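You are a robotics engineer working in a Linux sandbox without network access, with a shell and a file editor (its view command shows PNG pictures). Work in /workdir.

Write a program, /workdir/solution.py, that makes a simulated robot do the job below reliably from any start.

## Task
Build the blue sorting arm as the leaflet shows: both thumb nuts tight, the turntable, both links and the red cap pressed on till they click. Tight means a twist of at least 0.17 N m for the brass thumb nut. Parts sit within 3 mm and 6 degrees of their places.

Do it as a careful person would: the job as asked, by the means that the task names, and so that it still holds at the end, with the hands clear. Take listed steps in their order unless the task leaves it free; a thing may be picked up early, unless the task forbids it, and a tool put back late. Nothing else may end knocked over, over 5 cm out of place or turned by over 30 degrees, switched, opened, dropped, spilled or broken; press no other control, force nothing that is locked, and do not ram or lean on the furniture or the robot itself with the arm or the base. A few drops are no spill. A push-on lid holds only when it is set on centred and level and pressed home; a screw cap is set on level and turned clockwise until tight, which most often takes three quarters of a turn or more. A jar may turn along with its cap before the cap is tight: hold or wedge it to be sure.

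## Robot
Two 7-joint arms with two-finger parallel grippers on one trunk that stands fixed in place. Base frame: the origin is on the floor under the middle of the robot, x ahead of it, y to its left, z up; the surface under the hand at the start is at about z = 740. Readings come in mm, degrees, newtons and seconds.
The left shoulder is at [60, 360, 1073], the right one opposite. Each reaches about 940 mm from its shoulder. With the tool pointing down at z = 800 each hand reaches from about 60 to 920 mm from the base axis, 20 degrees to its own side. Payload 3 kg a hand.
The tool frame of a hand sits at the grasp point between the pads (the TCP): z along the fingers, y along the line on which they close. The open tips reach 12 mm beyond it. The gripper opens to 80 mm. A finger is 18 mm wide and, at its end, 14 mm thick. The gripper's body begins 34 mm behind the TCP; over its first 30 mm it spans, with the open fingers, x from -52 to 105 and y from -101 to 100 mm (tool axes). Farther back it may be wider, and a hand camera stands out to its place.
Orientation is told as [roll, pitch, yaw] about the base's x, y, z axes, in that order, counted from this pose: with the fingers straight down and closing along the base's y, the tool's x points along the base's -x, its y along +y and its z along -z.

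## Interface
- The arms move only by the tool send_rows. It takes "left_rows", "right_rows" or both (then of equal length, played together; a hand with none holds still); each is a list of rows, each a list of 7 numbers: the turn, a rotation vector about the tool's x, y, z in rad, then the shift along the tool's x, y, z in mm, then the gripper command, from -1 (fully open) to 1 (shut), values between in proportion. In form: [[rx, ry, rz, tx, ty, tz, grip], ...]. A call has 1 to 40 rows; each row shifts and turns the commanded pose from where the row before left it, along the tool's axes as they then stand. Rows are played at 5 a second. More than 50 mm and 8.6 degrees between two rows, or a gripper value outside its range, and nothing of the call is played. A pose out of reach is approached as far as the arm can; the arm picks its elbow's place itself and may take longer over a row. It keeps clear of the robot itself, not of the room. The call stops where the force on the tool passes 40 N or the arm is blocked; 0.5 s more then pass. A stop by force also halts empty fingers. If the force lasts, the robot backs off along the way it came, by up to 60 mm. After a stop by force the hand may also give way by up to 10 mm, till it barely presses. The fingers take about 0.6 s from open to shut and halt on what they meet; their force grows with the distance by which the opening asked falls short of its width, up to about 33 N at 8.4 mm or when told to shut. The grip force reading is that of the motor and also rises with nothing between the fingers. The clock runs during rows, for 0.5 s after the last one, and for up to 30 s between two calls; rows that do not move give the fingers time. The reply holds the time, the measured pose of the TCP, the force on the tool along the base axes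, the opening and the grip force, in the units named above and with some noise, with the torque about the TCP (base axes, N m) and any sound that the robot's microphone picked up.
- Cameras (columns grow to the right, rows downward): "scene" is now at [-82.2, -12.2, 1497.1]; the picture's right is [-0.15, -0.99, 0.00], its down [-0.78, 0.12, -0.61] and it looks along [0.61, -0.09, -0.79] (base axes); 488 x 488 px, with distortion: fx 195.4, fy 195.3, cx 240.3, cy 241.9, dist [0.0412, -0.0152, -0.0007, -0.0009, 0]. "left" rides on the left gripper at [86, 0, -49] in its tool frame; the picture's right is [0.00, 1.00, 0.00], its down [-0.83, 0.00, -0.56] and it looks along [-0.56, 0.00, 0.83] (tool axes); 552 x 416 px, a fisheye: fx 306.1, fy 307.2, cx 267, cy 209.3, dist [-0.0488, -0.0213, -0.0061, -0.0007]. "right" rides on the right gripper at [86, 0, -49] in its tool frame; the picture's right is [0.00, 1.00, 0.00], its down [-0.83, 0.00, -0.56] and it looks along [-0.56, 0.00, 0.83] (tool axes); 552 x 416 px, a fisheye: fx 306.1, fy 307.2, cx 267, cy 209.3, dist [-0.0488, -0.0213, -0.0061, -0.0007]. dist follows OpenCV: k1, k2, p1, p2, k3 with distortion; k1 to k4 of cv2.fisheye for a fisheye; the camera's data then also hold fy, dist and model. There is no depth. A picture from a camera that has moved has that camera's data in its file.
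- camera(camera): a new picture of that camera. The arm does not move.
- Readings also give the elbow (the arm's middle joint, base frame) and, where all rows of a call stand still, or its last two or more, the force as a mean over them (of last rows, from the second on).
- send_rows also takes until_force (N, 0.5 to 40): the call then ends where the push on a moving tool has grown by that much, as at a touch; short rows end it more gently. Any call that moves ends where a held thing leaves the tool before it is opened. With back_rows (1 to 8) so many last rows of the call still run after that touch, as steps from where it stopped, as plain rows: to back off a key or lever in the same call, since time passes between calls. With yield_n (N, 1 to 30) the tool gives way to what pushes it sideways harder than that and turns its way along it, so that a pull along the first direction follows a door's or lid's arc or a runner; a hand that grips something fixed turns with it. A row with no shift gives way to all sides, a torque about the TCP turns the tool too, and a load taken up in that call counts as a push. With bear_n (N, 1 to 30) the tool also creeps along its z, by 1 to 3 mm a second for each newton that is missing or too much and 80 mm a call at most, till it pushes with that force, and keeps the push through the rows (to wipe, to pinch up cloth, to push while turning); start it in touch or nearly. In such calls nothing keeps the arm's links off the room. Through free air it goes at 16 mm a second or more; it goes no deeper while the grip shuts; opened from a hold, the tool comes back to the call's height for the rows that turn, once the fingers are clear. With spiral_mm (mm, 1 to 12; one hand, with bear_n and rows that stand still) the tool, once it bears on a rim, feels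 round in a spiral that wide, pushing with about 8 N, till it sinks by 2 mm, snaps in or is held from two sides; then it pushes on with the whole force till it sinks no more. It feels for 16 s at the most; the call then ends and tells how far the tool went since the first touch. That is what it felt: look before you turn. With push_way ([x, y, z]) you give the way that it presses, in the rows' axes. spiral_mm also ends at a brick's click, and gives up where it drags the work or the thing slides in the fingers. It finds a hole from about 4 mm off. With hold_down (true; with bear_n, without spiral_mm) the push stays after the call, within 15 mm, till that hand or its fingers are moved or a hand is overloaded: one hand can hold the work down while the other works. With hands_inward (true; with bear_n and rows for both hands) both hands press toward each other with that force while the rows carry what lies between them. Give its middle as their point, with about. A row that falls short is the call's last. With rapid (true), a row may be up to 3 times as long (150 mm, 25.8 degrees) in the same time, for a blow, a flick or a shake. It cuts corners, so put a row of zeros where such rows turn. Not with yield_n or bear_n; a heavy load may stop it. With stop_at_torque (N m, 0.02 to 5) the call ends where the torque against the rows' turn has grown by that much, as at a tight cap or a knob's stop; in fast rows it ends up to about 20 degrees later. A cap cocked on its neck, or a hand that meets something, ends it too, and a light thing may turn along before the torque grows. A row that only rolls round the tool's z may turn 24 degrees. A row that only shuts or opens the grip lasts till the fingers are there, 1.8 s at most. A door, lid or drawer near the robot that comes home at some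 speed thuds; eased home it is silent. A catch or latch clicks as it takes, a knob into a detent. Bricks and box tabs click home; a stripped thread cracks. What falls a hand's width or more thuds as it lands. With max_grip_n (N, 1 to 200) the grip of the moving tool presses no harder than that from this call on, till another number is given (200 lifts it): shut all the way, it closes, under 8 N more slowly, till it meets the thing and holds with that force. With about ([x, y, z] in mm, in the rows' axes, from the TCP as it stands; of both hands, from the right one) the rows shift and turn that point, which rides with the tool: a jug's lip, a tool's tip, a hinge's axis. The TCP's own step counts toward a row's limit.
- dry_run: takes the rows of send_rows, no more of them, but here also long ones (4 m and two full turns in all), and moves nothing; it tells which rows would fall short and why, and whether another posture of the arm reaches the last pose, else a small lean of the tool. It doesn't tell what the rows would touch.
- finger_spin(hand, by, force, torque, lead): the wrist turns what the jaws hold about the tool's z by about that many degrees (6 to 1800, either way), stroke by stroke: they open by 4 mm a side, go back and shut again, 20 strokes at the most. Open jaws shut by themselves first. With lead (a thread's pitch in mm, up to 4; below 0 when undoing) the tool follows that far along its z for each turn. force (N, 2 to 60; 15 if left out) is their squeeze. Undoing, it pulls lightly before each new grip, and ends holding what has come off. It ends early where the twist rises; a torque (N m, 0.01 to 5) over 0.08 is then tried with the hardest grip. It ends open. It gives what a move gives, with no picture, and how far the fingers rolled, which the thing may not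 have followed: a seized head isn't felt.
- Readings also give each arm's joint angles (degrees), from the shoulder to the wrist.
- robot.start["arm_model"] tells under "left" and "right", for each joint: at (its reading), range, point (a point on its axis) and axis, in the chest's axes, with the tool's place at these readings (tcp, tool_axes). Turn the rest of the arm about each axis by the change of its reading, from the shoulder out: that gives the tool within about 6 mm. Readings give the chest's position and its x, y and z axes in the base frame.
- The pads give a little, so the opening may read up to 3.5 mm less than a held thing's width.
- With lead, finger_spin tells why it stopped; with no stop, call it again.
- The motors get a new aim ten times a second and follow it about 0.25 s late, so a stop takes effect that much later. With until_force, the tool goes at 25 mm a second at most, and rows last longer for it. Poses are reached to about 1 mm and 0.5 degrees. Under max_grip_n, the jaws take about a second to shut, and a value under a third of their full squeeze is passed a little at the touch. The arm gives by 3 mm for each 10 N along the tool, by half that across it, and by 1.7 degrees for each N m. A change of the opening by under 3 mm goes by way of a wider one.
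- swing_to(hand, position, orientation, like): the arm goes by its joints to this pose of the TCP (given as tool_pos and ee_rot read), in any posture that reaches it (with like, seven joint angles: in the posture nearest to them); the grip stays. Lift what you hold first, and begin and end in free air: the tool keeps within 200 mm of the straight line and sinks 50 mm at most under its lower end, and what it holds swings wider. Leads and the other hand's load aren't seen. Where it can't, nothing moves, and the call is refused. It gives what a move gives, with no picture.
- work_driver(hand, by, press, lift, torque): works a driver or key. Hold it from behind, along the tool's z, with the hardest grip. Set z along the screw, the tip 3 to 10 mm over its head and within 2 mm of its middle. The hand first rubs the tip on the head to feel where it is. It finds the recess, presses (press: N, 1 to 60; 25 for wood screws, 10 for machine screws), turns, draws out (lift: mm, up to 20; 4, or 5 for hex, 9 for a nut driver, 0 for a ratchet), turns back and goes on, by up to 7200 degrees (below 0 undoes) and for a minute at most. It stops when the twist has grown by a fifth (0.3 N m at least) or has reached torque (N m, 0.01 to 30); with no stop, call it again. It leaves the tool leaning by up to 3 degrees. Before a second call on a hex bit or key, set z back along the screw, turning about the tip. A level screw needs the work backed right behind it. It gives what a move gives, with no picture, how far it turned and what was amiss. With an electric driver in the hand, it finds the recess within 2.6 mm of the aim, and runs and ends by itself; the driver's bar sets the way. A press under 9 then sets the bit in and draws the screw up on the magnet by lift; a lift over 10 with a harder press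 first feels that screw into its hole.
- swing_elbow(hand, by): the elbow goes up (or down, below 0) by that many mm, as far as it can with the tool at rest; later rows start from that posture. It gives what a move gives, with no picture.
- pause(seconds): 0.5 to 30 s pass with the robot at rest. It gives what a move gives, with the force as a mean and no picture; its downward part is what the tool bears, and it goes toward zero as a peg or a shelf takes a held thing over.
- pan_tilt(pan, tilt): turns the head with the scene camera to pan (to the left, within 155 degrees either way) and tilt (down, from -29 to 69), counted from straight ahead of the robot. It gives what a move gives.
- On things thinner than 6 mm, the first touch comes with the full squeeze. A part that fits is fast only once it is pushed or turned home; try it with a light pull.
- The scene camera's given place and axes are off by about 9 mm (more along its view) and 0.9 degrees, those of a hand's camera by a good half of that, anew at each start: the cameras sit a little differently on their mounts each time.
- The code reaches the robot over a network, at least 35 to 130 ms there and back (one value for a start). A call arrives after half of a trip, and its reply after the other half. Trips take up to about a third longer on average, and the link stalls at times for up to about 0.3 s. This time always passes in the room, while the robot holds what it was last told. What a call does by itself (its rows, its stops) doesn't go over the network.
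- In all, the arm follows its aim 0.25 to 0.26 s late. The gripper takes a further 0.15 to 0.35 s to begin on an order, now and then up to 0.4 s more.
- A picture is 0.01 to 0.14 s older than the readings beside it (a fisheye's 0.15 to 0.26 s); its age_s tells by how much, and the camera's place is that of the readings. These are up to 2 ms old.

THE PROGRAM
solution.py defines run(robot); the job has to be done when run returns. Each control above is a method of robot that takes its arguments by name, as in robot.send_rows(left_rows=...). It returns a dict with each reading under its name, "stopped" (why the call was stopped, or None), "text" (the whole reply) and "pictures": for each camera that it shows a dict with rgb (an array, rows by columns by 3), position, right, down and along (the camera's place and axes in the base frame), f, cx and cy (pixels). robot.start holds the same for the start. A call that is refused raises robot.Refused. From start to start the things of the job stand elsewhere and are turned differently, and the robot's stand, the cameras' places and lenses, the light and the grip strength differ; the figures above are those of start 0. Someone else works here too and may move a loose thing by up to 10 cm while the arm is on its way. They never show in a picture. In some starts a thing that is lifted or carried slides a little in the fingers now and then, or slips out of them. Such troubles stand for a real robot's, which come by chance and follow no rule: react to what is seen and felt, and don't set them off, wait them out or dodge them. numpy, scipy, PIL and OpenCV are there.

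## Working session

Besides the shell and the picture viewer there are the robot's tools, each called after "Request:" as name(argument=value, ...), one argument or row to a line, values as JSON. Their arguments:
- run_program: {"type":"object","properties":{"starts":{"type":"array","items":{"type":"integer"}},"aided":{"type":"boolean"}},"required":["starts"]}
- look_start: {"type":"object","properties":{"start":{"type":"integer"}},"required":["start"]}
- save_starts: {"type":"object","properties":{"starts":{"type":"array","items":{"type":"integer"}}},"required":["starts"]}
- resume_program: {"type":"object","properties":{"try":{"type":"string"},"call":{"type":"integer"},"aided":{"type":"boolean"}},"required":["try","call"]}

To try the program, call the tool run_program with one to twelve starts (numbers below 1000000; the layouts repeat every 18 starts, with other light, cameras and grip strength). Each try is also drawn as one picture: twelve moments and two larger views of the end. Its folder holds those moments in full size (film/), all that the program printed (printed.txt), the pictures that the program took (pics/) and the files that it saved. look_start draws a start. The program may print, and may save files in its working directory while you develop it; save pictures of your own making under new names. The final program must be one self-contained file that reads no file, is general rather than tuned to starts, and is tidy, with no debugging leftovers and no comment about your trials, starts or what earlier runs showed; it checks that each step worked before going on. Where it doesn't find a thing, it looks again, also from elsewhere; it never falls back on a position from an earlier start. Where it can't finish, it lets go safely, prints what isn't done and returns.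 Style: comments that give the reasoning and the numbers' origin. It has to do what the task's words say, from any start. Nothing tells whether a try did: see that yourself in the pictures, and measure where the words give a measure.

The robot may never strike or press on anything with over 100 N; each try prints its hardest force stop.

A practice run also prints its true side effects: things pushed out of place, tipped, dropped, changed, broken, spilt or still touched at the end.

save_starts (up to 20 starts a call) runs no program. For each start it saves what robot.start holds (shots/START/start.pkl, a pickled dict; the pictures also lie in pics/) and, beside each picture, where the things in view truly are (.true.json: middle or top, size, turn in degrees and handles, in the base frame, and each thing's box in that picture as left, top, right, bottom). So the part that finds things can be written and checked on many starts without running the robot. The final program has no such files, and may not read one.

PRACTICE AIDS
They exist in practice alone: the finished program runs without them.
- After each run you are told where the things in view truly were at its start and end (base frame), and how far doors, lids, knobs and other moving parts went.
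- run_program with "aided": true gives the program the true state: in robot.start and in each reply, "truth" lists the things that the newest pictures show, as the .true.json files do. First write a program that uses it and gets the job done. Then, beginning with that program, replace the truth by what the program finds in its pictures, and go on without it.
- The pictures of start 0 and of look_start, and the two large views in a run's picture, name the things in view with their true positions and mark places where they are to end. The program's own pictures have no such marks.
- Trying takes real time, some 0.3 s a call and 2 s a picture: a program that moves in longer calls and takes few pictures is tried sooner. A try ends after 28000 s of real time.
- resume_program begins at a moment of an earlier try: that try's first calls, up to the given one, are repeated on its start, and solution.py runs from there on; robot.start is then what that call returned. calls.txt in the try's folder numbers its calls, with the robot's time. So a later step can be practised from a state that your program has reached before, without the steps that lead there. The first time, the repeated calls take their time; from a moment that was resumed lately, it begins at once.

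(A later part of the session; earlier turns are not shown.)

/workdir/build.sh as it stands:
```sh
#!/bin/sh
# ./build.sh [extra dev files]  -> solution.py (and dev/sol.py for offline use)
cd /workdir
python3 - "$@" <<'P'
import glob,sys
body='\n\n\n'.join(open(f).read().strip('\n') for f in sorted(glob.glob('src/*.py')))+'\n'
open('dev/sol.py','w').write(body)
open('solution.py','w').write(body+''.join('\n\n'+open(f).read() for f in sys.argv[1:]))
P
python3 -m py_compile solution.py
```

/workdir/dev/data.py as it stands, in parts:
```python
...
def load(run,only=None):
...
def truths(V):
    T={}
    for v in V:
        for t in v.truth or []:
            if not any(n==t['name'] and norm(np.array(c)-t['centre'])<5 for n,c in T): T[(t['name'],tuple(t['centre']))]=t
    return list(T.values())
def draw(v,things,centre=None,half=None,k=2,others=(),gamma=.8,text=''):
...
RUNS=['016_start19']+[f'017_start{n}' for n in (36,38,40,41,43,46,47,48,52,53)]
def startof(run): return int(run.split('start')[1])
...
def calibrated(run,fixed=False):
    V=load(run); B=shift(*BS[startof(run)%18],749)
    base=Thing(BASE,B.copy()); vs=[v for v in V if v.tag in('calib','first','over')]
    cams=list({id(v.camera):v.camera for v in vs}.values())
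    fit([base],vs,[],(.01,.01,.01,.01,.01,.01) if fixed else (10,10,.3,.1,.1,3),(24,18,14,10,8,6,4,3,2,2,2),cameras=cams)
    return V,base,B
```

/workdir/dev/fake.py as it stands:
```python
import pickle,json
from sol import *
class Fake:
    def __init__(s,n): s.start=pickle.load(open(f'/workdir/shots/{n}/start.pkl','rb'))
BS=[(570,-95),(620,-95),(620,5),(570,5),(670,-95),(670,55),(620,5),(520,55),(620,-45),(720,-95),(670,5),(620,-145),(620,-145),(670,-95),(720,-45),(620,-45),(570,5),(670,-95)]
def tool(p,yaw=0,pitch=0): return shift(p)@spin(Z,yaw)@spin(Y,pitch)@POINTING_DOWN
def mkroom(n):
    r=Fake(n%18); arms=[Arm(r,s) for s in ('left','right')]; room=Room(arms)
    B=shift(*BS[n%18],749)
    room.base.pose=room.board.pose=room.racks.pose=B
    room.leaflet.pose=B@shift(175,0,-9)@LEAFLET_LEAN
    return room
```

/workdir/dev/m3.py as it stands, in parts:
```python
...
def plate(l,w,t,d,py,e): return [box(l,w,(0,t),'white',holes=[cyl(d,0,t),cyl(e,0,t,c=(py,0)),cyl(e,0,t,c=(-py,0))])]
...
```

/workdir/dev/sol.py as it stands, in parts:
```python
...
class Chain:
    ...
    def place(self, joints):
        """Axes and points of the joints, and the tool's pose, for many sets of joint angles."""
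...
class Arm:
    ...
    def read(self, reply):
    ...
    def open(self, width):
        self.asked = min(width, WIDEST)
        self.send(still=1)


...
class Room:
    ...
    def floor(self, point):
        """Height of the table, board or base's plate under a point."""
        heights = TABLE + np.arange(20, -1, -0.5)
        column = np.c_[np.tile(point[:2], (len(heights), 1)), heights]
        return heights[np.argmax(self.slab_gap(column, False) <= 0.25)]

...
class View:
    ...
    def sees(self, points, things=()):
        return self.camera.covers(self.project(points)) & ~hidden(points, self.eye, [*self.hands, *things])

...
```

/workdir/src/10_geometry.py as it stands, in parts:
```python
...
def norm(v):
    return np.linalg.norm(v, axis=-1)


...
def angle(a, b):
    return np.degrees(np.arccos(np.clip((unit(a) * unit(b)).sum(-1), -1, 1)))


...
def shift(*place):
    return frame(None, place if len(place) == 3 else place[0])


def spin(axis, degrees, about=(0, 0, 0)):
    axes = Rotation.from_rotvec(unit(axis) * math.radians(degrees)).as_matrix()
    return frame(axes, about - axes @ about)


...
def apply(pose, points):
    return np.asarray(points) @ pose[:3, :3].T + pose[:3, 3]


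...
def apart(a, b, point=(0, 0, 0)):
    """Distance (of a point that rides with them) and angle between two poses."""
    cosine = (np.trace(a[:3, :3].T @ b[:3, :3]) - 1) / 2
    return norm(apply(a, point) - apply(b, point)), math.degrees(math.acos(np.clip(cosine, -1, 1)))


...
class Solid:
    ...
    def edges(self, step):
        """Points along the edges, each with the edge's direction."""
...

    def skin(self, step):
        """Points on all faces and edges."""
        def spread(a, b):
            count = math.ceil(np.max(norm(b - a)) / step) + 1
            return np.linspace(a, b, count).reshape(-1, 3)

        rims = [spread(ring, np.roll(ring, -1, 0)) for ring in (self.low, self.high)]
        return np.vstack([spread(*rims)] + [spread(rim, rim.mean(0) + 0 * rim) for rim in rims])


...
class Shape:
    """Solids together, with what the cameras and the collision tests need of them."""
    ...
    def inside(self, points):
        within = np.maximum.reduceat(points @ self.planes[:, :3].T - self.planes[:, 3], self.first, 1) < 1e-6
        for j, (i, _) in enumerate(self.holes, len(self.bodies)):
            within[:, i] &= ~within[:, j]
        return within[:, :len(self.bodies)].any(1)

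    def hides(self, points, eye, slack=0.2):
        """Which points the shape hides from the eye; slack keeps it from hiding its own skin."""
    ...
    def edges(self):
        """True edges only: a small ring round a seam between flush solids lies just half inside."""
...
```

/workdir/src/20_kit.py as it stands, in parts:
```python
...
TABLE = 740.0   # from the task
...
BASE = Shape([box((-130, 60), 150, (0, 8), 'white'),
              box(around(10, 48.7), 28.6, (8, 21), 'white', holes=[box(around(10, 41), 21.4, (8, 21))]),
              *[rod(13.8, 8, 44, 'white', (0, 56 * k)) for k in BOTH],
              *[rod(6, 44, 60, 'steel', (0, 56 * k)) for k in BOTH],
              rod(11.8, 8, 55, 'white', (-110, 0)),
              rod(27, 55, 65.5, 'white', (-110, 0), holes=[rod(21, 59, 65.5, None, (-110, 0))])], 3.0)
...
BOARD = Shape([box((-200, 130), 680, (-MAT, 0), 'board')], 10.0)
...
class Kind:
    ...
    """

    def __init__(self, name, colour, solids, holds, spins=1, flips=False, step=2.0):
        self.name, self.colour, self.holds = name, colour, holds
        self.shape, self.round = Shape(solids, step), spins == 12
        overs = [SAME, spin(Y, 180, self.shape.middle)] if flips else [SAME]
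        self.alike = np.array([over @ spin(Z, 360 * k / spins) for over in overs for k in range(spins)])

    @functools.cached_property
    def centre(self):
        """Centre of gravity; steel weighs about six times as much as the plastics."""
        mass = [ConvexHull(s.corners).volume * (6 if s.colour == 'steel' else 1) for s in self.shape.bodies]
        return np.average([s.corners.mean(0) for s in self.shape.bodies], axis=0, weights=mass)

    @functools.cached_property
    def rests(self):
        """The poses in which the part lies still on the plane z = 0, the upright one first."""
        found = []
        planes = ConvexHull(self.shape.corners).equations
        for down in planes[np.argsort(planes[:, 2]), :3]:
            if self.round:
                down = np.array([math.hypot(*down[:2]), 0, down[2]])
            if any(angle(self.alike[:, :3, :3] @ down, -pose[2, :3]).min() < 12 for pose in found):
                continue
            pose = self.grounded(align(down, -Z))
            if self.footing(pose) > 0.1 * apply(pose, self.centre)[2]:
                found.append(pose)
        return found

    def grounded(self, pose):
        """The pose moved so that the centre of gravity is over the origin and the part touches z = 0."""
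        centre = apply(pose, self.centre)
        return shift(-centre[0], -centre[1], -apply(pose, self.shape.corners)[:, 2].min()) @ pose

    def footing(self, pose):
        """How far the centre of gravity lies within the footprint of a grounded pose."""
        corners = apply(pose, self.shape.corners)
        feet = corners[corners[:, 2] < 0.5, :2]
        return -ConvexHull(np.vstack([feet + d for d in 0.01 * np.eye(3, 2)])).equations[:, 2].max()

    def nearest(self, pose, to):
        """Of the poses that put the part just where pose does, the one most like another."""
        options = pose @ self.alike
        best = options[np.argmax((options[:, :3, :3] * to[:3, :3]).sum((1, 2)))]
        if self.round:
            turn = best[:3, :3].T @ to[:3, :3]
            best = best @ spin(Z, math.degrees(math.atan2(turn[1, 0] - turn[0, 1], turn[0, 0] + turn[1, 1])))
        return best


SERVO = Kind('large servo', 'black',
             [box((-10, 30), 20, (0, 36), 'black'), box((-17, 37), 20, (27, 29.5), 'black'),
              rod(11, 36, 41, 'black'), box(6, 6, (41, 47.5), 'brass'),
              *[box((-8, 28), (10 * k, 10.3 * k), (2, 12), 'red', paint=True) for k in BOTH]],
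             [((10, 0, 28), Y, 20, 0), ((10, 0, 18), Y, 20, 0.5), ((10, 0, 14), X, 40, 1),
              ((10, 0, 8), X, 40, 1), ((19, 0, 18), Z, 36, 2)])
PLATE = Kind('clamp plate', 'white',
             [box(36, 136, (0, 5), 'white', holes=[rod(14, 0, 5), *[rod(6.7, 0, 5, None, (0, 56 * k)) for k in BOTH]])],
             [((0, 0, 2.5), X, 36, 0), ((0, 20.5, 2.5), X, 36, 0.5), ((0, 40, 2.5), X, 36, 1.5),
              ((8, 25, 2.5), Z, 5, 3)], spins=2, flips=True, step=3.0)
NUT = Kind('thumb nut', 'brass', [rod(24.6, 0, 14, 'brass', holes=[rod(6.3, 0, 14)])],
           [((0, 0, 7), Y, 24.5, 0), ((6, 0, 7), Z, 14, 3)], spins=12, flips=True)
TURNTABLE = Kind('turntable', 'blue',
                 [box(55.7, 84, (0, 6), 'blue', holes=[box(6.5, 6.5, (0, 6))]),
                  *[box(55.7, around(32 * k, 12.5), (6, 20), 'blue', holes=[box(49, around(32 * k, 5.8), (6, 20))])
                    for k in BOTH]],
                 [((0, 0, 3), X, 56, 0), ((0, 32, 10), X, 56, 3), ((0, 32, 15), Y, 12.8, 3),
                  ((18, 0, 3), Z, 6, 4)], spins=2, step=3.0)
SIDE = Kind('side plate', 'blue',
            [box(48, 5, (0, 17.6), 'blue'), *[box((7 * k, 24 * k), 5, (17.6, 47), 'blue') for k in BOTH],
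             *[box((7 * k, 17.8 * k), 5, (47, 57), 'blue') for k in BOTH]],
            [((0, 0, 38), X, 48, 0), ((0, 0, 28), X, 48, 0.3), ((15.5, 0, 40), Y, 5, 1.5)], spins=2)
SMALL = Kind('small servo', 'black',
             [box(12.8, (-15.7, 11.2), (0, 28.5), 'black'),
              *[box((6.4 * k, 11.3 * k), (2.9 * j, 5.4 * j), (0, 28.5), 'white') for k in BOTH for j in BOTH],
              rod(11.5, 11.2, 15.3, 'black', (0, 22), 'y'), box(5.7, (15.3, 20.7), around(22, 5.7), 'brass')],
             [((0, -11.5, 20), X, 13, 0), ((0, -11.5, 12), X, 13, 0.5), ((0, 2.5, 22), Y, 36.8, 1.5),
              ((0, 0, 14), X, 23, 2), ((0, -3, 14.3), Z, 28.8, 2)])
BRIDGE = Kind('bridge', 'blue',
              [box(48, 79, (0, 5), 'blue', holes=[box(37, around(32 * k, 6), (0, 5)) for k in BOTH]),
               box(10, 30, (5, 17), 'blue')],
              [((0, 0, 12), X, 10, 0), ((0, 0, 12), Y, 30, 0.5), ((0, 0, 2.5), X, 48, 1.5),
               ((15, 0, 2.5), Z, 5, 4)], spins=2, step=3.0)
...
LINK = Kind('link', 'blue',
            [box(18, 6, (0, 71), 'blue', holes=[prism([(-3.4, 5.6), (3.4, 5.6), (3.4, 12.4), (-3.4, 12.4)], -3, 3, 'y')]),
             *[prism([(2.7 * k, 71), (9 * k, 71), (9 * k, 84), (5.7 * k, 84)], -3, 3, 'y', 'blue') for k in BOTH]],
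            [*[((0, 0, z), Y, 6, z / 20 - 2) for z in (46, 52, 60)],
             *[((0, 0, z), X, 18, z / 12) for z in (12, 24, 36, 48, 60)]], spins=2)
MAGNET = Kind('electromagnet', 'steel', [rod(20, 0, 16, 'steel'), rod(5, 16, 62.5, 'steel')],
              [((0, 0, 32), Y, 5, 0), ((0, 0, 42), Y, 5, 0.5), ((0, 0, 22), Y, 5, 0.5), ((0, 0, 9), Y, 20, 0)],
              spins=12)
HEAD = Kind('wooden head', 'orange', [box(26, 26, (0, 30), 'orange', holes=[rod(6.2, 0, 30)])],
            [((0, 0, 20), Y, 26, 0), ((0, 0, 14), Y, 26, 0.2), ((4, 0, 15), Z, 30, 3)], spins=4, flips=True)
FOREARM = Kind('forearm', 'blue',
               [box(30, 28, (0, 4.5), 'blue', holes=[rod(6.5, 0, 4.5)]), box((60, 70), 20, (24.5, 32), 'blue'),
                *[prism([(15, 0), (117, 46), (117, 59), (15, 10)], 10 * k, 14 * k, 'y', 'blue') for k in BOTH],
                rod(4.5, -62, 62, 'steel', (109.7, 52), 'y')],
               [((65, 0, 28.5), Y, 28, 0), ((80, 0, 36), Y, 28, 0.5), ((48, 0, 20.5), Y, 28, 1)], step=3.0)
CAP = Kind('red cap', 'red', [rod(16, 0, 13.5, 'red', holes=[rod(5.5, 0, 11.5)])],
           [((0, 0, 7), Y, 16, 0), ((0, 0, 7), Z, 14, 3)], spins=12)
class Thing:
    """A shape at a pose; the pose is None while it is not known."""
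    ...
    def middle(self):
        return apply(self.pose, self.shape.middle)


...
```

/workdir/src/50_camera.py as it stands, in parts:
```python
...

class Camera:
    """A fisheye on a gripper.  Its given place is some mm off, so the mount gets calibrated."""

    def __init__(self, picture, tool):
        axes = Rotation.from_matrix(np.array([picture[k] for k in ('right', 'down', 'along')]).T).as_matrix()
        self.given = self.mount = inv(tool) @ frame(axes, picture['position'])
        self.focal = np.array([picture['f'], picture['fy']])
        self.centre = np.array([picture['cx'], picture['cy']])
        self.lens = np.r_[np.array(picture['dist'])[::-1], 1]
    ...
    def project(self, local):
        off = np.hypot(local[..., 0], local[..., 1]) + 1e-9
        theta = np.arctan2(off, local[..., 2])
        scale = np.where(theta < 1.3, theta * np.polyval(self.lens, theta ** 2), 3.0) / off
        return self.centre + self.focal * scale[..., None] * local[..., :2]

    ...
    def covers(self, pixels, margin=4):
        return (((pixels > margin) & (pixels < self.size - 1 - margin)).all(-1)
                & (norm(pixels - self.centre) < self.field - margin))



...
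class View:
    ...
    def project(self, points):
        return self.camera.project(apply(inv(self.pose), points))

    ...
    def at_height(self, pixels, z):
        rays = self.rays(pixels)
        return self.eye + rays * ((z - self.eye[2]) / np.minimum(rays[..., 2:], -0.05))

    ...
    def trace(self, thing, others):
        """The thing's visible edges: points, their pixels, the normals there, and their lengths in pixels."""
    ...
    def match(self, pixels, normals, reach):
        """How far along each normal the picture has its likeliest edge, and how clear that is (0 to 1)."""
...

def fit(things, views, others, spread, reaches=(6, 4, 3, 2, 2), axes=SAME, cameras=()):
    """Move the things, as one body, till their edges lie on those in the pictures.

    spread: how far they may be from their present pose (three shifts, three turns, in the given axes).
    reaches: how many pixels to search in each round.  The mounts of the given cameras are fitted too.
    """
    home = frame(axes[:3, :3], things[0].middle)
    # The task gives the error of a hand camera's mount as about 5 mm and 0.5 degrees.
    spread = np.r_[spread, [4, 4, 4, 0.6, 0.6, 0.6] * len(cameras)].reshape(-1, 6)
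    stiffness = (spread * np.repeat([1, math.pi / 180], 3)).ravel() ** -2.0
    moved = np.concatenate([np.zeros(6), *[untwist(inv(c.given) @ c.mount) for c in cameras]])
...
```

View /workdir/v/a.png

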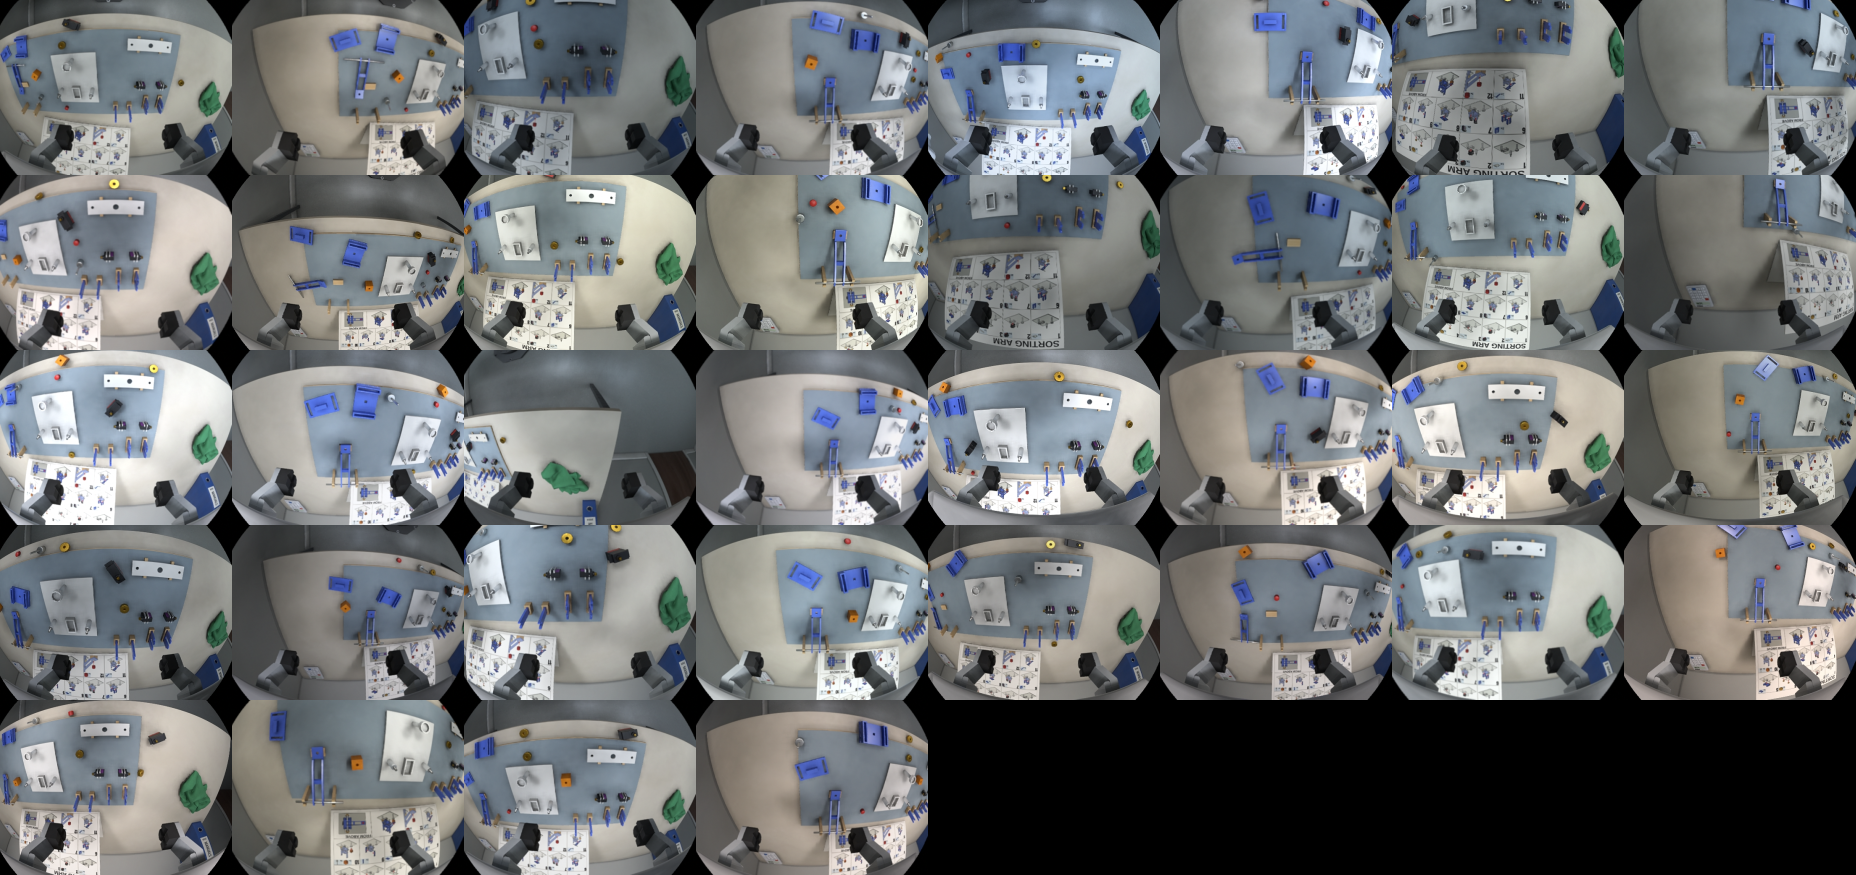

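```bash
cd /workdir && python3 - <<'E'
s=open('src/50_camera.py').read()
s=s.replace('''

def fit(things''','''
    @functools.cached_property
    def tensor(self):
        """Products of the picture's slopes (xx, xy, yy), summed over the colours."""
        dx, dy = (cv2.Sobel(self.image, -1, *order) / 8 for order in ((1, 0), (0, 1)))
        return np.dstack([(dx * dx).sum(2), (dx * dy).sum(2), (dy * dy).sum(2)])

    def edge_maps(self):
        """How clear an edge each pixel has, for each of eight directions of its normal."""
        xx, xy, yy = cv2.split(self.tensor)
        clear = np.clip((np.sqrt(xx + yy) - 3) / 8, 0, 1)
        twice = np.arctan2(2 * xy, xx - yy)
        return [clear * np.clip(2 * np.cos(twice - k * math.pi / 4) - 0.8, 0, 1) for k in range(8)]

    def tint(self, colour):
        """Which pixels have a part's colour.  Steel mirrors its surroundings, so it is told by its corners."""
        hue, saturation, value = cv2.split(cv2.cvtColor(self.image, cv2.COLOR_RGB2HSV))
        if colour in HUES:
            first, last, least = HUES[colour]
            return ((hue - first) % 360 < last - first) & (saturation > least) & (value > 20)
        if colour == 'steel':
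            xx, xy, yy = cv2.split(cv2.GaussianBlur(self.tensor, (0, 0), 3))
            return ((xx + yy) / 2 - np.hypot((xx - yy) / 2, xy) > 12) & (saturation < 0.4)
        around_it = cv2.medianBlur(np.clip(value / 2, 0, 255).astype(np.uint8), 75) * 2.0
        if colour == 'black':
            return value < np.minimum(0.62 * around_it, 110)
        return (saturation < 0.12) & (value > np.minimum(1.12 * around_it, 175))

    def covered(self, things):
        """The pixels that show these things, with a small margin.  Parts may lie on the base's plate."""
        mask = np.zeros(self.image.shape[:2], np.uint8)
        for thing in [*things, *self.hands]:
            for body in thing.shape.bodies[thing.shape in (BASE, BOARD):]:
                pixels = self.project(apply(thing.pose, body.outline))
                pixels = pixels[norm(pixels - self.camera.centre) < 1.3 * self.camera.field]
                if len(pixels) > 2:
                    cv2.fillConvexPoly(mask, cv2.convexHull(pixels.round().astype(np.int32)), 1)
        return cv2.dilate(mask, np.ones((5, 5))) > 0


def agreement(thing, views, others, slack=1.0):
    """The share of the thing's visible edges that the pictures show, and their length in pixels."""
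    shown = length = 1e-6
    for view in views:
        _, pixels, normals, lengths = view.trace(thing, others)
        if len(pixels):
            miss, clear = view.match(pixels, normals, 3)
            shown += lengths @ (clear * np.exp(-0.5 * (miss / slack) ** 2))
            length += lengths.sum()
    return shown / length, length


def fit(things''')
s=s.replace('''class Camera:''','''# Range of hues and least saturation.  The board is a blue of under 0.3, the racks an orange of under 0.55.
HUES = {'blue': (214, 255, 0.33), 'brass': (37, 65, 0.42), 'orange': (16, 39, 0.6), 'red': (-20, 14, 0.42)}


class Camera:''')
open('src/50_camera.py','w').write(s)

s=open('src/10_geometry.py').read()
s=s.replace('''    def skin(self, step):''','''    @functools.cached_property
    def outline(self):
        """Corners, with points between them on long edges, which a fisheye bends."""
        return np.vstack([self.corners, self.edges(15.0)[:, :3]])

    def skin(self, step):''')
s=s.replace('''    @functools.cached_property
    def cloud(self):''','''    @functools.cached_property
    def aspects(self):
        """Directions all round the shape; for each, 64 of the lines seen from there, and their full count."""
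        k = np.arange(200) + 0.5
        ways = np.c_[np.sqrt(1 - (k / 100 - 1) ** 2)[:, None] * np.c_[np.cos(2.4 * k), np.sin(2.4 * k)], k / 100 - 1]
        seen = [lines[~self.hides(lines[:, :3], eye)]
                for eye in self.middle + ways * (200 + self.radius) for lines in [self.lines(eye)]]
        return (ways, np.array([s[np.linspace(0, len(s) - 1, 64).astype(int)] for s in seen]),
                np.array([len(s) for s in seen]))

    @functools.cached_property
    def cloud(self):''')
open('src/10_geometry.py','w').write(s)

s=open('src/20_kit.py').read()
s=s.replace('''    def grounded(self, pose):''','''    @functools.cached_property
    def lies(self):
        """The poses in which it may be found, and their lean: at rest, or propped on an edge, at any yaw."""
        leans = [(0, 0)] + [(lean, toward) for lean in range(18, int(min(55, 1000 / self.shape.radius)), 18)
                            for toward in range(0, 360, 60)]
        poses = [self.grounded(spin(spin(Z, toward)[:3, 0], lean) @ rest)
                 for rest in self.rests for lean, toward in leans]
        yaws = np.array([spin(Z, yaw) for yaw in range(0, 360, 10)])
        return ((yaws[:, None] @ np.array(poses)).reshape(-1, 4, 4),
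                np.tile([lean for lean, _ in leans], len(yaws) * len(self.rests)))

    @functools.cached_property
    def marrow(self):
        """Points inside the solids that have the part's main colour."""
        points = np.random.default_rng(0).uniform(self.shape.low, self.shape.high, (4000, 3))
        return points[Shape([s for s in self.shape.bodies if s.colour == self.colour]).inside(points)][:24]

    def grounded(self, pose):''')
open('src/20_kit.py','w').write(s)
E
cat > src/55_find.py <<'E'
# --------------------------------------------------------------------------------------------
# Finding a part whose place is not known
# --------------------------------------------------------------------------------------------

def moved(poses, points):
    """Points under many poses at once."""
    return points @ poses[..., :3, :3].swapaxes(-1, -2) + poses[..., None, :3, 3]


def patches(kind, views, known, middle, reach, count=5):
    """The places within reach of a point where the views show the part's colour, the strongest first."""
    steps = np.arange(-reach, reach, 4.0)
    grid = np.dstack([*np.meshgrid(middle[0] + steps, middle[1] + steps), np.full((len(steps),) * 2, TABLE + 18)])
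    hits, looks = np.zeros((2, *grid.shape[:2]), np.float32)
    for view in views:
        pixels = view.project(grid).astype(np.float32)
        free = ~view.covered(known)
        weight = view.camera.covers(pixels) * (300 / norm(grid - view.eye)) ** 2
        hits += weight * cv2.remap(np.float32(free & view.tint(kind.colour)), pixels, None, cv2.INTER_LINEAR)
        looks += weight * (cv2.remap(np.float32(free), pixels, None, cv2.INTER_LINEAR) + 0.3)
    size = min(kind.shape.radius, 45) / 4
    heat = cv2.GaussianBlur(hits / (looks + 0.05), (0, 0), 0.4 * size)
    for _ in range(count):
        row, column = np.unravel_index(np.argmax(heat), heat.shape)
        if heat[row, column] < 0.04:
            return
        yield grid[row, column]
        cv2.circle(heat, (int(column), int(row)), round(size), 0, -1)


def guesses(kind, view, known, place, floor, count=6):
    """Poses near a place that suit one picture best: all the part's lies, slid over maps of its edges."""
    shape = kind.shape
    poses, leans = kind.lies
    poses = poses.copy()
    heights = floor + moved(poses, kind.centre[None])[:, 0, 2]
    poses[:, :3, 3] += np.c_[np.tile(place[:2], (len(poses), 1)), np.full(len(poses), floor)]
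    ways, lines, counts = shape.aspects
    toward = (view.eye - moved(poses, shape.middle[None])) @ poses[:, :3, :3]
    aspect = np.argmax(toward[:, 0] @ ways.T, 1)
    pixels = view.project(moved(poses, lines[aspect, :, :3]))
    along = view.project(moved(poses, lines[aspect, :, :3] + 0.1 * lines[aspect, :, 3:])) - pixels
    layers = np.round(np.arctan2(along[..., 0], -along[..., 1]) * 8 / math.pi).astype(int) % 8
    pixels = np.concatenate([pixels, view.project(moved(poses, kind.marrow))], 1)
    layers = np.c_[layers, np.full((len(poses), len(kind.marrow)), 8)]

    # Yaws are 10 degrees apart, so an edge may be off by a twelfth of the radius: the maps are spread by that.
    stride = max(2, round(shape.radius / 12 * view.camera.focal[0] / norm(place - view.eye)))
    maps = [cv2.blur(cv2.dilate(m, np.ones((stride + 1 | 1,) * 2)), (stride | 1,) * 2) for m in view.edge_maps()]
    maps = np.array(maps + [view.tint(kind.colour) | (kind.colour == 'steel')], np.float32)
    maps[:, view.covered(known) | ~view.camera.covers(np.dstack(np.mgrid[:maps.shape[1], :maps.shape[2]][::-1]))] = 0.3
    slides = stride * np.array(list(itertools.product(range(-7, 8), repeat=2)))
    maps = np.pad(maps, ((0, 0), *[(14 * stride,) * 2] * 2), constant_values=0.3)
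    pixels = np.clip(pixels.round().astype(int), -7 * stride, view.camera.size - 1 + 7 * stride) + 14 * stride
    index = (layers * maps.shape[1] + pixels[..., 1]) * maps.shape[2] + pixels[..., 0]
    weights = np.r_[np.full(64, 1 / 64), np.full(len(kind.marrow), 0.5 / len(kind.marrow))]
    scores = np.array([maps.ravel()[index + row * maps.shape[2] + column] @ weights for column, row in slides])
    merit = (scores.max(0) - 0.75) * (counts[aspect] / counts.mean()) ** 0.5 - leans / 1000

    found = []
    for i in np.argsort(-merit)[:300]:
        centre = apply(poses[i], kind.centre)
        pose = shift(view.at_height(view.project(centre) + slides[scores[:, i].argmax()], heights[i]) - centre) @ poses[i]
        if all(np.greater(apart(kind.nearest(pose, other), other, kind.centre), (8, 22)).any() for other in found):
            found.append(pose)
            if len(found) == count:
                break
    return found
E
./build.sh; cd dev; cat > f1.py <<'E'
from data import *
import sys
KIND={'large servo':SERVO,'blue bridge':BRIDGE,'round electromagnet':MAGNET,'wooden magnet head':HEAD,'blue forearm':FOREARM,'brass thumb nut':NUT,'blue turntable':TURNTABLE,'red end cap':CAP,'white clamp plate':PLATE,'small servo':SMALL,'blue side plate':SIDE,'blue forked link':LINK}
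for k in KIND.values(): print(k.name,len(k.rests),len(k.lies[0]),[np.round(r[2,:3],2).tolist() for r in k.rests])
for run in RUNS[int(sys.argv[1]):int(sys.argv[2])]:
    V,base,B=calibrated(run); room=mkroom(startof(run)); ims=[]
    known=[room.base,room.racks,room.board]
    for t in truths(V):
        kind=KIND[t['name']]; c=np.array(t['centre'])
        vs=[v for v in V if v.tag==t['name']]
        vs=[min((vs[i:i+2] for i in range(0,len(vs),2)),key=lambda p:norm(p[0].eye+p[1].eye-2*c))][0] if vs else []
        if len(vs)<2 or norm(vs[0].eye-c)>270 or any(angle(v.project(c)[[0,1,1]]*0+v.pose[:3,2],c-v.eye)>30 for v in vs): continue
        t0=time.time(); res=[]
        for v in vs:
            for g in guesses(kind,v,known,c+(3,-3,0),room.floor(c)):
                th=Thing(kind.shape,g); fit([th],vs,known,(15,15,10,20,20,20),(12,9,6,4,3,2,2))
                a,l=agreement(th,vs,known); res.append(((a-.45)*l,a,l,th))
        res.sort(key=lambda r:-r[0]); s,a,l,th=res[0]
        same=[apart(kind.nearest(r[3].pose,th.pose),th.pose,kind.centre)<(2,6) and apart(kind.nearest(r[3].pose,th.pose),th.pose,kind.centre)[1]<6 for r in res]
        nxt=next((r for r,sm in zip(res,same) if not sm),(0,0,0))
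        print(run[-7:],f'{kind.name:14s}',np.round(th.middle-c,1),f'tilt {angle(th.pose[:3,2],Z):5.1f} vs {t["tilt"]:3d}  a={a:.2f} s={s:.0f} hits={sum(same)} next s={nxt[0]:.0f} a={nxt[1]:.2f} t={time.time()-t0:.1f}')
        ims+=[draw(v,[th],th.middle,1.15*kind.shape.radius*306/norm(v.eye-c),110/(1.15*kind.shape.radius*306/norm(v.eye-c)),known,.7,f'{a:.2f}') for v in vs]
    grid(ims,f'../v/f_{startof(run)}.png',8)
E
python3 f1.py 0 2
```

```text
large servo 7 1764 [[0.0, 0.0, 1.0], [0.97, 0.0, 0.25], [-0.97, 0.0, 0.25], [0.0, 1.0, 0.0], [0.0, -1.0, 0.0], [0.79, 0.0, -0.61], [-0.39, 0.0, -0.92]]
bridge 3 756 [[0.0, 0.0, 1.0], [0.53, 0.0, -0.85], [-0.0, 0.0, -1.0]]
electromagnet 2 504 [[0.0, 0.0, 1.0], [-1.0, 0.0, 0.0]]
wooden head 2 936 [[0.0, 0.0, 1.0], [0.0, 1.0, 0.0]]
forearm 2 72 [[-0.42, 0.0, 0.91], [0.38, 0.0, -0.92]]
thumb nut 2 1368 [[0.0, 0.0, 1.0], [-1.0, 0.0, 0.0]]
turntable 3 756 [[0.0, 0.0, 1.0], [1.0, 0.0, 0.0], [-0.0, 0.0, -1.0]]
red cap 3 2052 [[0.0, 0.0, 1.0], [-1.0, 0.0, 0.0], [-0.0, 0.0, -1.0]]
clamp plate 2 72 [[0.0, 0.0, 1.0], [1.0, 0.0, 0.0]]
small servo 6 2808 [[0.0, 0.0, 1.0], [0.0, -0.9, 0.44], [0.0, 1.0, 0.0], [1.0, 0.0, 0.0], [-1.0, 0.0, 0.0], [-0.0, 0.0, -1.0]]
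side plate 3 756 [[0.0, 0.0, 1.0], [1.0, 0.0, 0.0], [0.0, 1.0, 0.0]]
link 2 504 [[0.0, 1.0, 0.0], [1.0, 0.0, 0.0]]
start19 large servo    [-0.1  0.5 -1.2] tilt   0.4 vs   0  a=0.76 s=557 hits=2 next s=-50 a=0.42 t=0.9
start19 clamp plate    [-0.2  0.4  0.6] tilt   0.2 vs   0  a=0.87 s=749 hits=1 next s=335 a=0.64 t=0.5
start19 side plate     [ 1.8 -0.3  1.9] tilt   7.2 vs   0  a=0.54 s=107 hits=1 next s=62 a=0.51 t=0.7
start19 side plate     [ 0.1  0.2 -0.8] tilt   0.3 vs   0  a=0.83 s=394 hits=1 next s=159 a=0.61 t=0.5
start19 small servo    [ 0.2  0.6 -0.1] tilt   2.2 vs  90  a=0.82 s=474 hits=2 next s=381 a=0.77 t=0.9
start19 bridge         [0.5 0.5 0. ] tilt   0.3 vs   0  a=0.87 s=797 hits=2 next s=99 a=0.50 t=0.7
start19 electromagnet  [0.4 0.8 2.6] tilt   0.1 vs   0  a=0.73 s=205 hits=2 next s=56 a=0.52 t=0.5
start19 wooden head    [ 0.6  0.4 -1.2] tilt   1.1 vs   0  a=0.85 s=288 hits=2 next s=156 a=0.62 t=0.5
start19 forearm        [ -6.3 -10.1 -37.8] tilt 154.0 vs   0  a=0.34 s=-249 hits=1 next s=-252 a=0.35 t=0.8
start19 thumb nut      [ 0.3 -0.2 -0.3] tilt   1.8 vs   0  a=0.85 s=162 hits=2 next s=46 a=0.57 t=0.5
start19 thumb nut      [ 0.1  0.3 -0.6] tilt   2.1 vs   0  a=0.85 s=141 hits=2 next s=54 a=0.59 t=0.5
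start19 turntable      [ 0.3  0.8 -0.5] tilt   0.2 vs   0  a=0.84 s=1136 hits=2 next s=-114 a=0.42 t=0.8
start19 link           [-23.   22.4 -29.5] tilt 100.5 vs  90  a=0.38 s=-57 hits=1 next s=-119 a=0.33 t=0.5
start19 red cap        [ 0.3 -0.2 -1.8] tilt 177.4 vs   0  a=0.86 s=102 hits=2 next s=96 a=0.94 t=0.5
start36 large servo    [-0.1 -0.3 -0.9] tilt   1.5 vs   0  a=0.67 s=484 hits=2 next s=265 a=0.57 t=0.6
start36 clamp plate    [-0.3  0.8  0.9] tilt   0.5 vs   0  a=0.93 s=895 hits=2 next s=-71 a=0.39 t=0.4
start36 side plate     [ 0.3 -1.3 -0.4] tilt   7.6 vs   0  a=0.52 s=85 hits=1 next s=72 a=0.50 t=0.5
start36 small servo    [ 0.3  0.7 -0.4] tilt   0.2 vs  90  a=0.78 s=397 hits=2 next s=312 a=0.73 t=0.8
start36 bridge         [0.3 0.1 0.5] tilt   0.2 vs   0  a=0.87 s=983 hits=2 next s=20 a=0.46 t=0.6
start36 electromagnet  [ 0.2 -0.4  4.5] tilt   0.3 vs   0  a=0.70 s=176 hits=2 next s=-29 a=0.40 t=0.5
start36 wooden head    [ 0.4  0.6 -0.4] tilt   0.9 vs   0  a=0.86 s=311 hits=2 next s=87 a=0.55 t=0.4
start36 forearm        [-0.1  0.2  0.9] tilt  24.6 vs  25  a=0.77 s=1088 hits=4 next s=907 a=0.73 t=0.7
start36 thumb nut      [-0.4  0.4  0.3] tilt   0.5 vs   0  a=0.76 s=150 hits=2 next s=71 a=0.60 t=0.5
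start36 thumb nut      [-0.   0.7  0.1] tilt   0.1 vs   0  a=0.79 s=153 hits=2 next s=47 a=0.56 t=0.5
start36 turntable      [-0.   0.4 -0.1] tilt   0.7 vs   0  a=0.81 s=1157 hits=1 next s=312 a=0.55 t=0.7
start36 link           [ -2.8  24.  -15.4] tilt  70.5 vs  90  a=0.35 s=-101 hits=1 next s=-107 a=0.33 t=0.4
start36 red cap        [ 0.5  0.7 -1.6] tilt   3.8 vs   0  a=0.90 s=88 hits=2 next s=86 a=0.79 t=0.5Traceback (most recent call last):
  File "/workdir/dev/f1.py", line 9, in <module>
    kind=KIND[t['name']]; c=np.array(t['centre'])
         ~~~~^^^^^^^^^^^
KeyError: 'white arm base'
```

View /workdir/v/f_19.png

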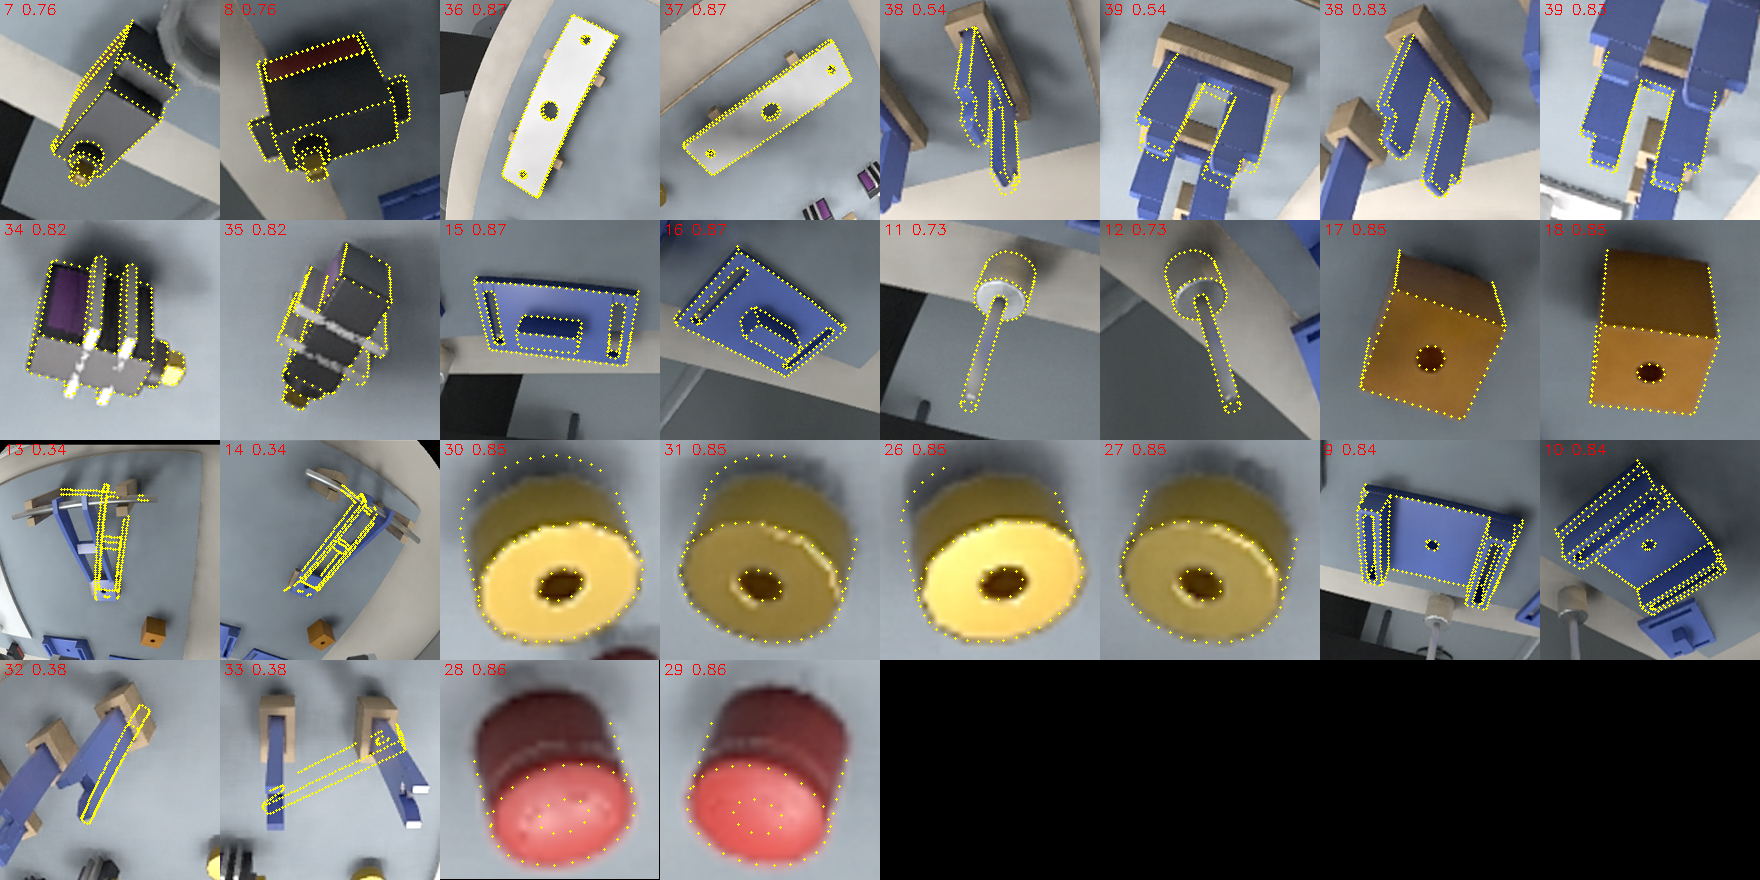

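```bash
cd /workdir/dev; python3 - <<'E'
from data import *
for run in RUNS[:3]:
    V=load(run)
    print([t for t in truths(V) if 'base' in t['name'] or t['name'] not in ('large servo','blue bridge','round electromagnet','wooden magnet head','blue forearm','brass thumb nut','blue turntable','red end cap','white clamp plate','small servo','blue side plate','blue forked link')])
print([(t['name'],t['size'],t['foot_top_z']) for t in truths(V)])
E
```

```text
[]
[{'name': 'white arm base', 'centre': [535.0, -95.0, 782.0], 'size': [150.0, 190.0, 66.0], 'yaw': -90.0, 'tilt': 0, 'foot_top_z': [749.0, 815.0]}, {'name': 'arm kit board', 'centre': [535.0, -95.0, 777.0], 'size': [680.0, 330.0, 74.0], 'yaw': -90.0, 'tilt': 0, 'foot_top_z': [740.0, 814.0]}, {'name': 'green cloth', 'centre': [658.0, 532.0, 759.0], 'corners': [[535.0, 477.0, 750.0], [617.0, 428.0, 758.0], [758.0, 555.0, 743.0], [695.0, 639.0, 770.0]], 'top_z': 804.0, 'own_corners': [[696.0, 590.0, 741.0], [758.0, 555.0, 743.0], [592.0, 509.0, 741.0], [627.0, 602.0, 743.0]], 'lies_open': 0.24}]
[]
[('large servo', [20.0, 54.0, 48.0], [749.0, 796.0]), ('white clamp plate', [136.0, 36.0, 5.0], [757.0, 762.0]), ('blue side plate', [5.0, 48.0, 58.0], [749.0, 807.0]), ('small servo', [23.0, 29.0, 38.0], [749.0, 778.0]), ('blue side plate', [5.0, 48.0, 58.0], [749.0, 807.0]), ('small servo', [23.0, 29.0, 38.0], [749.0, 778.0]), ('blue bridge', [79.0, 48.0, 17.0], [749.0, 766.0]), ('round electromagnet', [20.0, 20.0, 63.0], [740.0, 803.0]), ('wooden magnet head', [26.0, 26.0, 30.0], [740.0, 780.0]), ('blue forearm', [124.0, 132.0, 58.0], [757.0, 815.0]), ('brass thumb nut', [25.0, 25.0, 14.0], [749.0, 763.0]), ('brass thumb nut', [25.0, 25.0, 14.0], [749.0, 763.0]), ('blue turntable', [84.0, 56.0, 20.0], [749.0, 769.0]), ('blue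 forked link', [18.0, 84.0, 6.0], [749.0, 833.0]), ('blue forked link', [18.0, 84.0, 6.0], [749.0, 833.0]), ('red end cap', [16.0, 16.0, 14.0], [749.0, 763.0])]
```

```bash
cd /workdir/dev; cat > z1.py <<'E'
from data import *
import sys
name=sys.argv[1]; half=float(sys.argv[2]); ims=[]
for run in RUNS:
    V,base,B=calibrated(run,True)
    for t in truths(V):
        if name not in t['name']: continue
        if len(sys.argv)>3 and not eval(sys.argv[3]): continue
        c=np.array(t['centre'])
        vs=sorted([v for v in V if norm(v.eye-c)<215 and v.sees(c[None])[0] and v.camera.covers(v.project(c),30)],key=lambda v:(v.eye-c)[2])[:2]
        for v in vs:
            h=half*306/norm(v.eye-c); ims.append(draw(v,[],c,h,115/h,gamma=.6,text=f"{run[-2:]} t{t['tilt']}"))
grid(ims[:32],'../v/a.png',8)
E
python3 z1.py nut 19 "t['tilt']>0 or run[-2:] in ('19','38')" && cp ../v/a.png ../v/b.png && python3 z1.py cap 14
```

```text
(no output)
```

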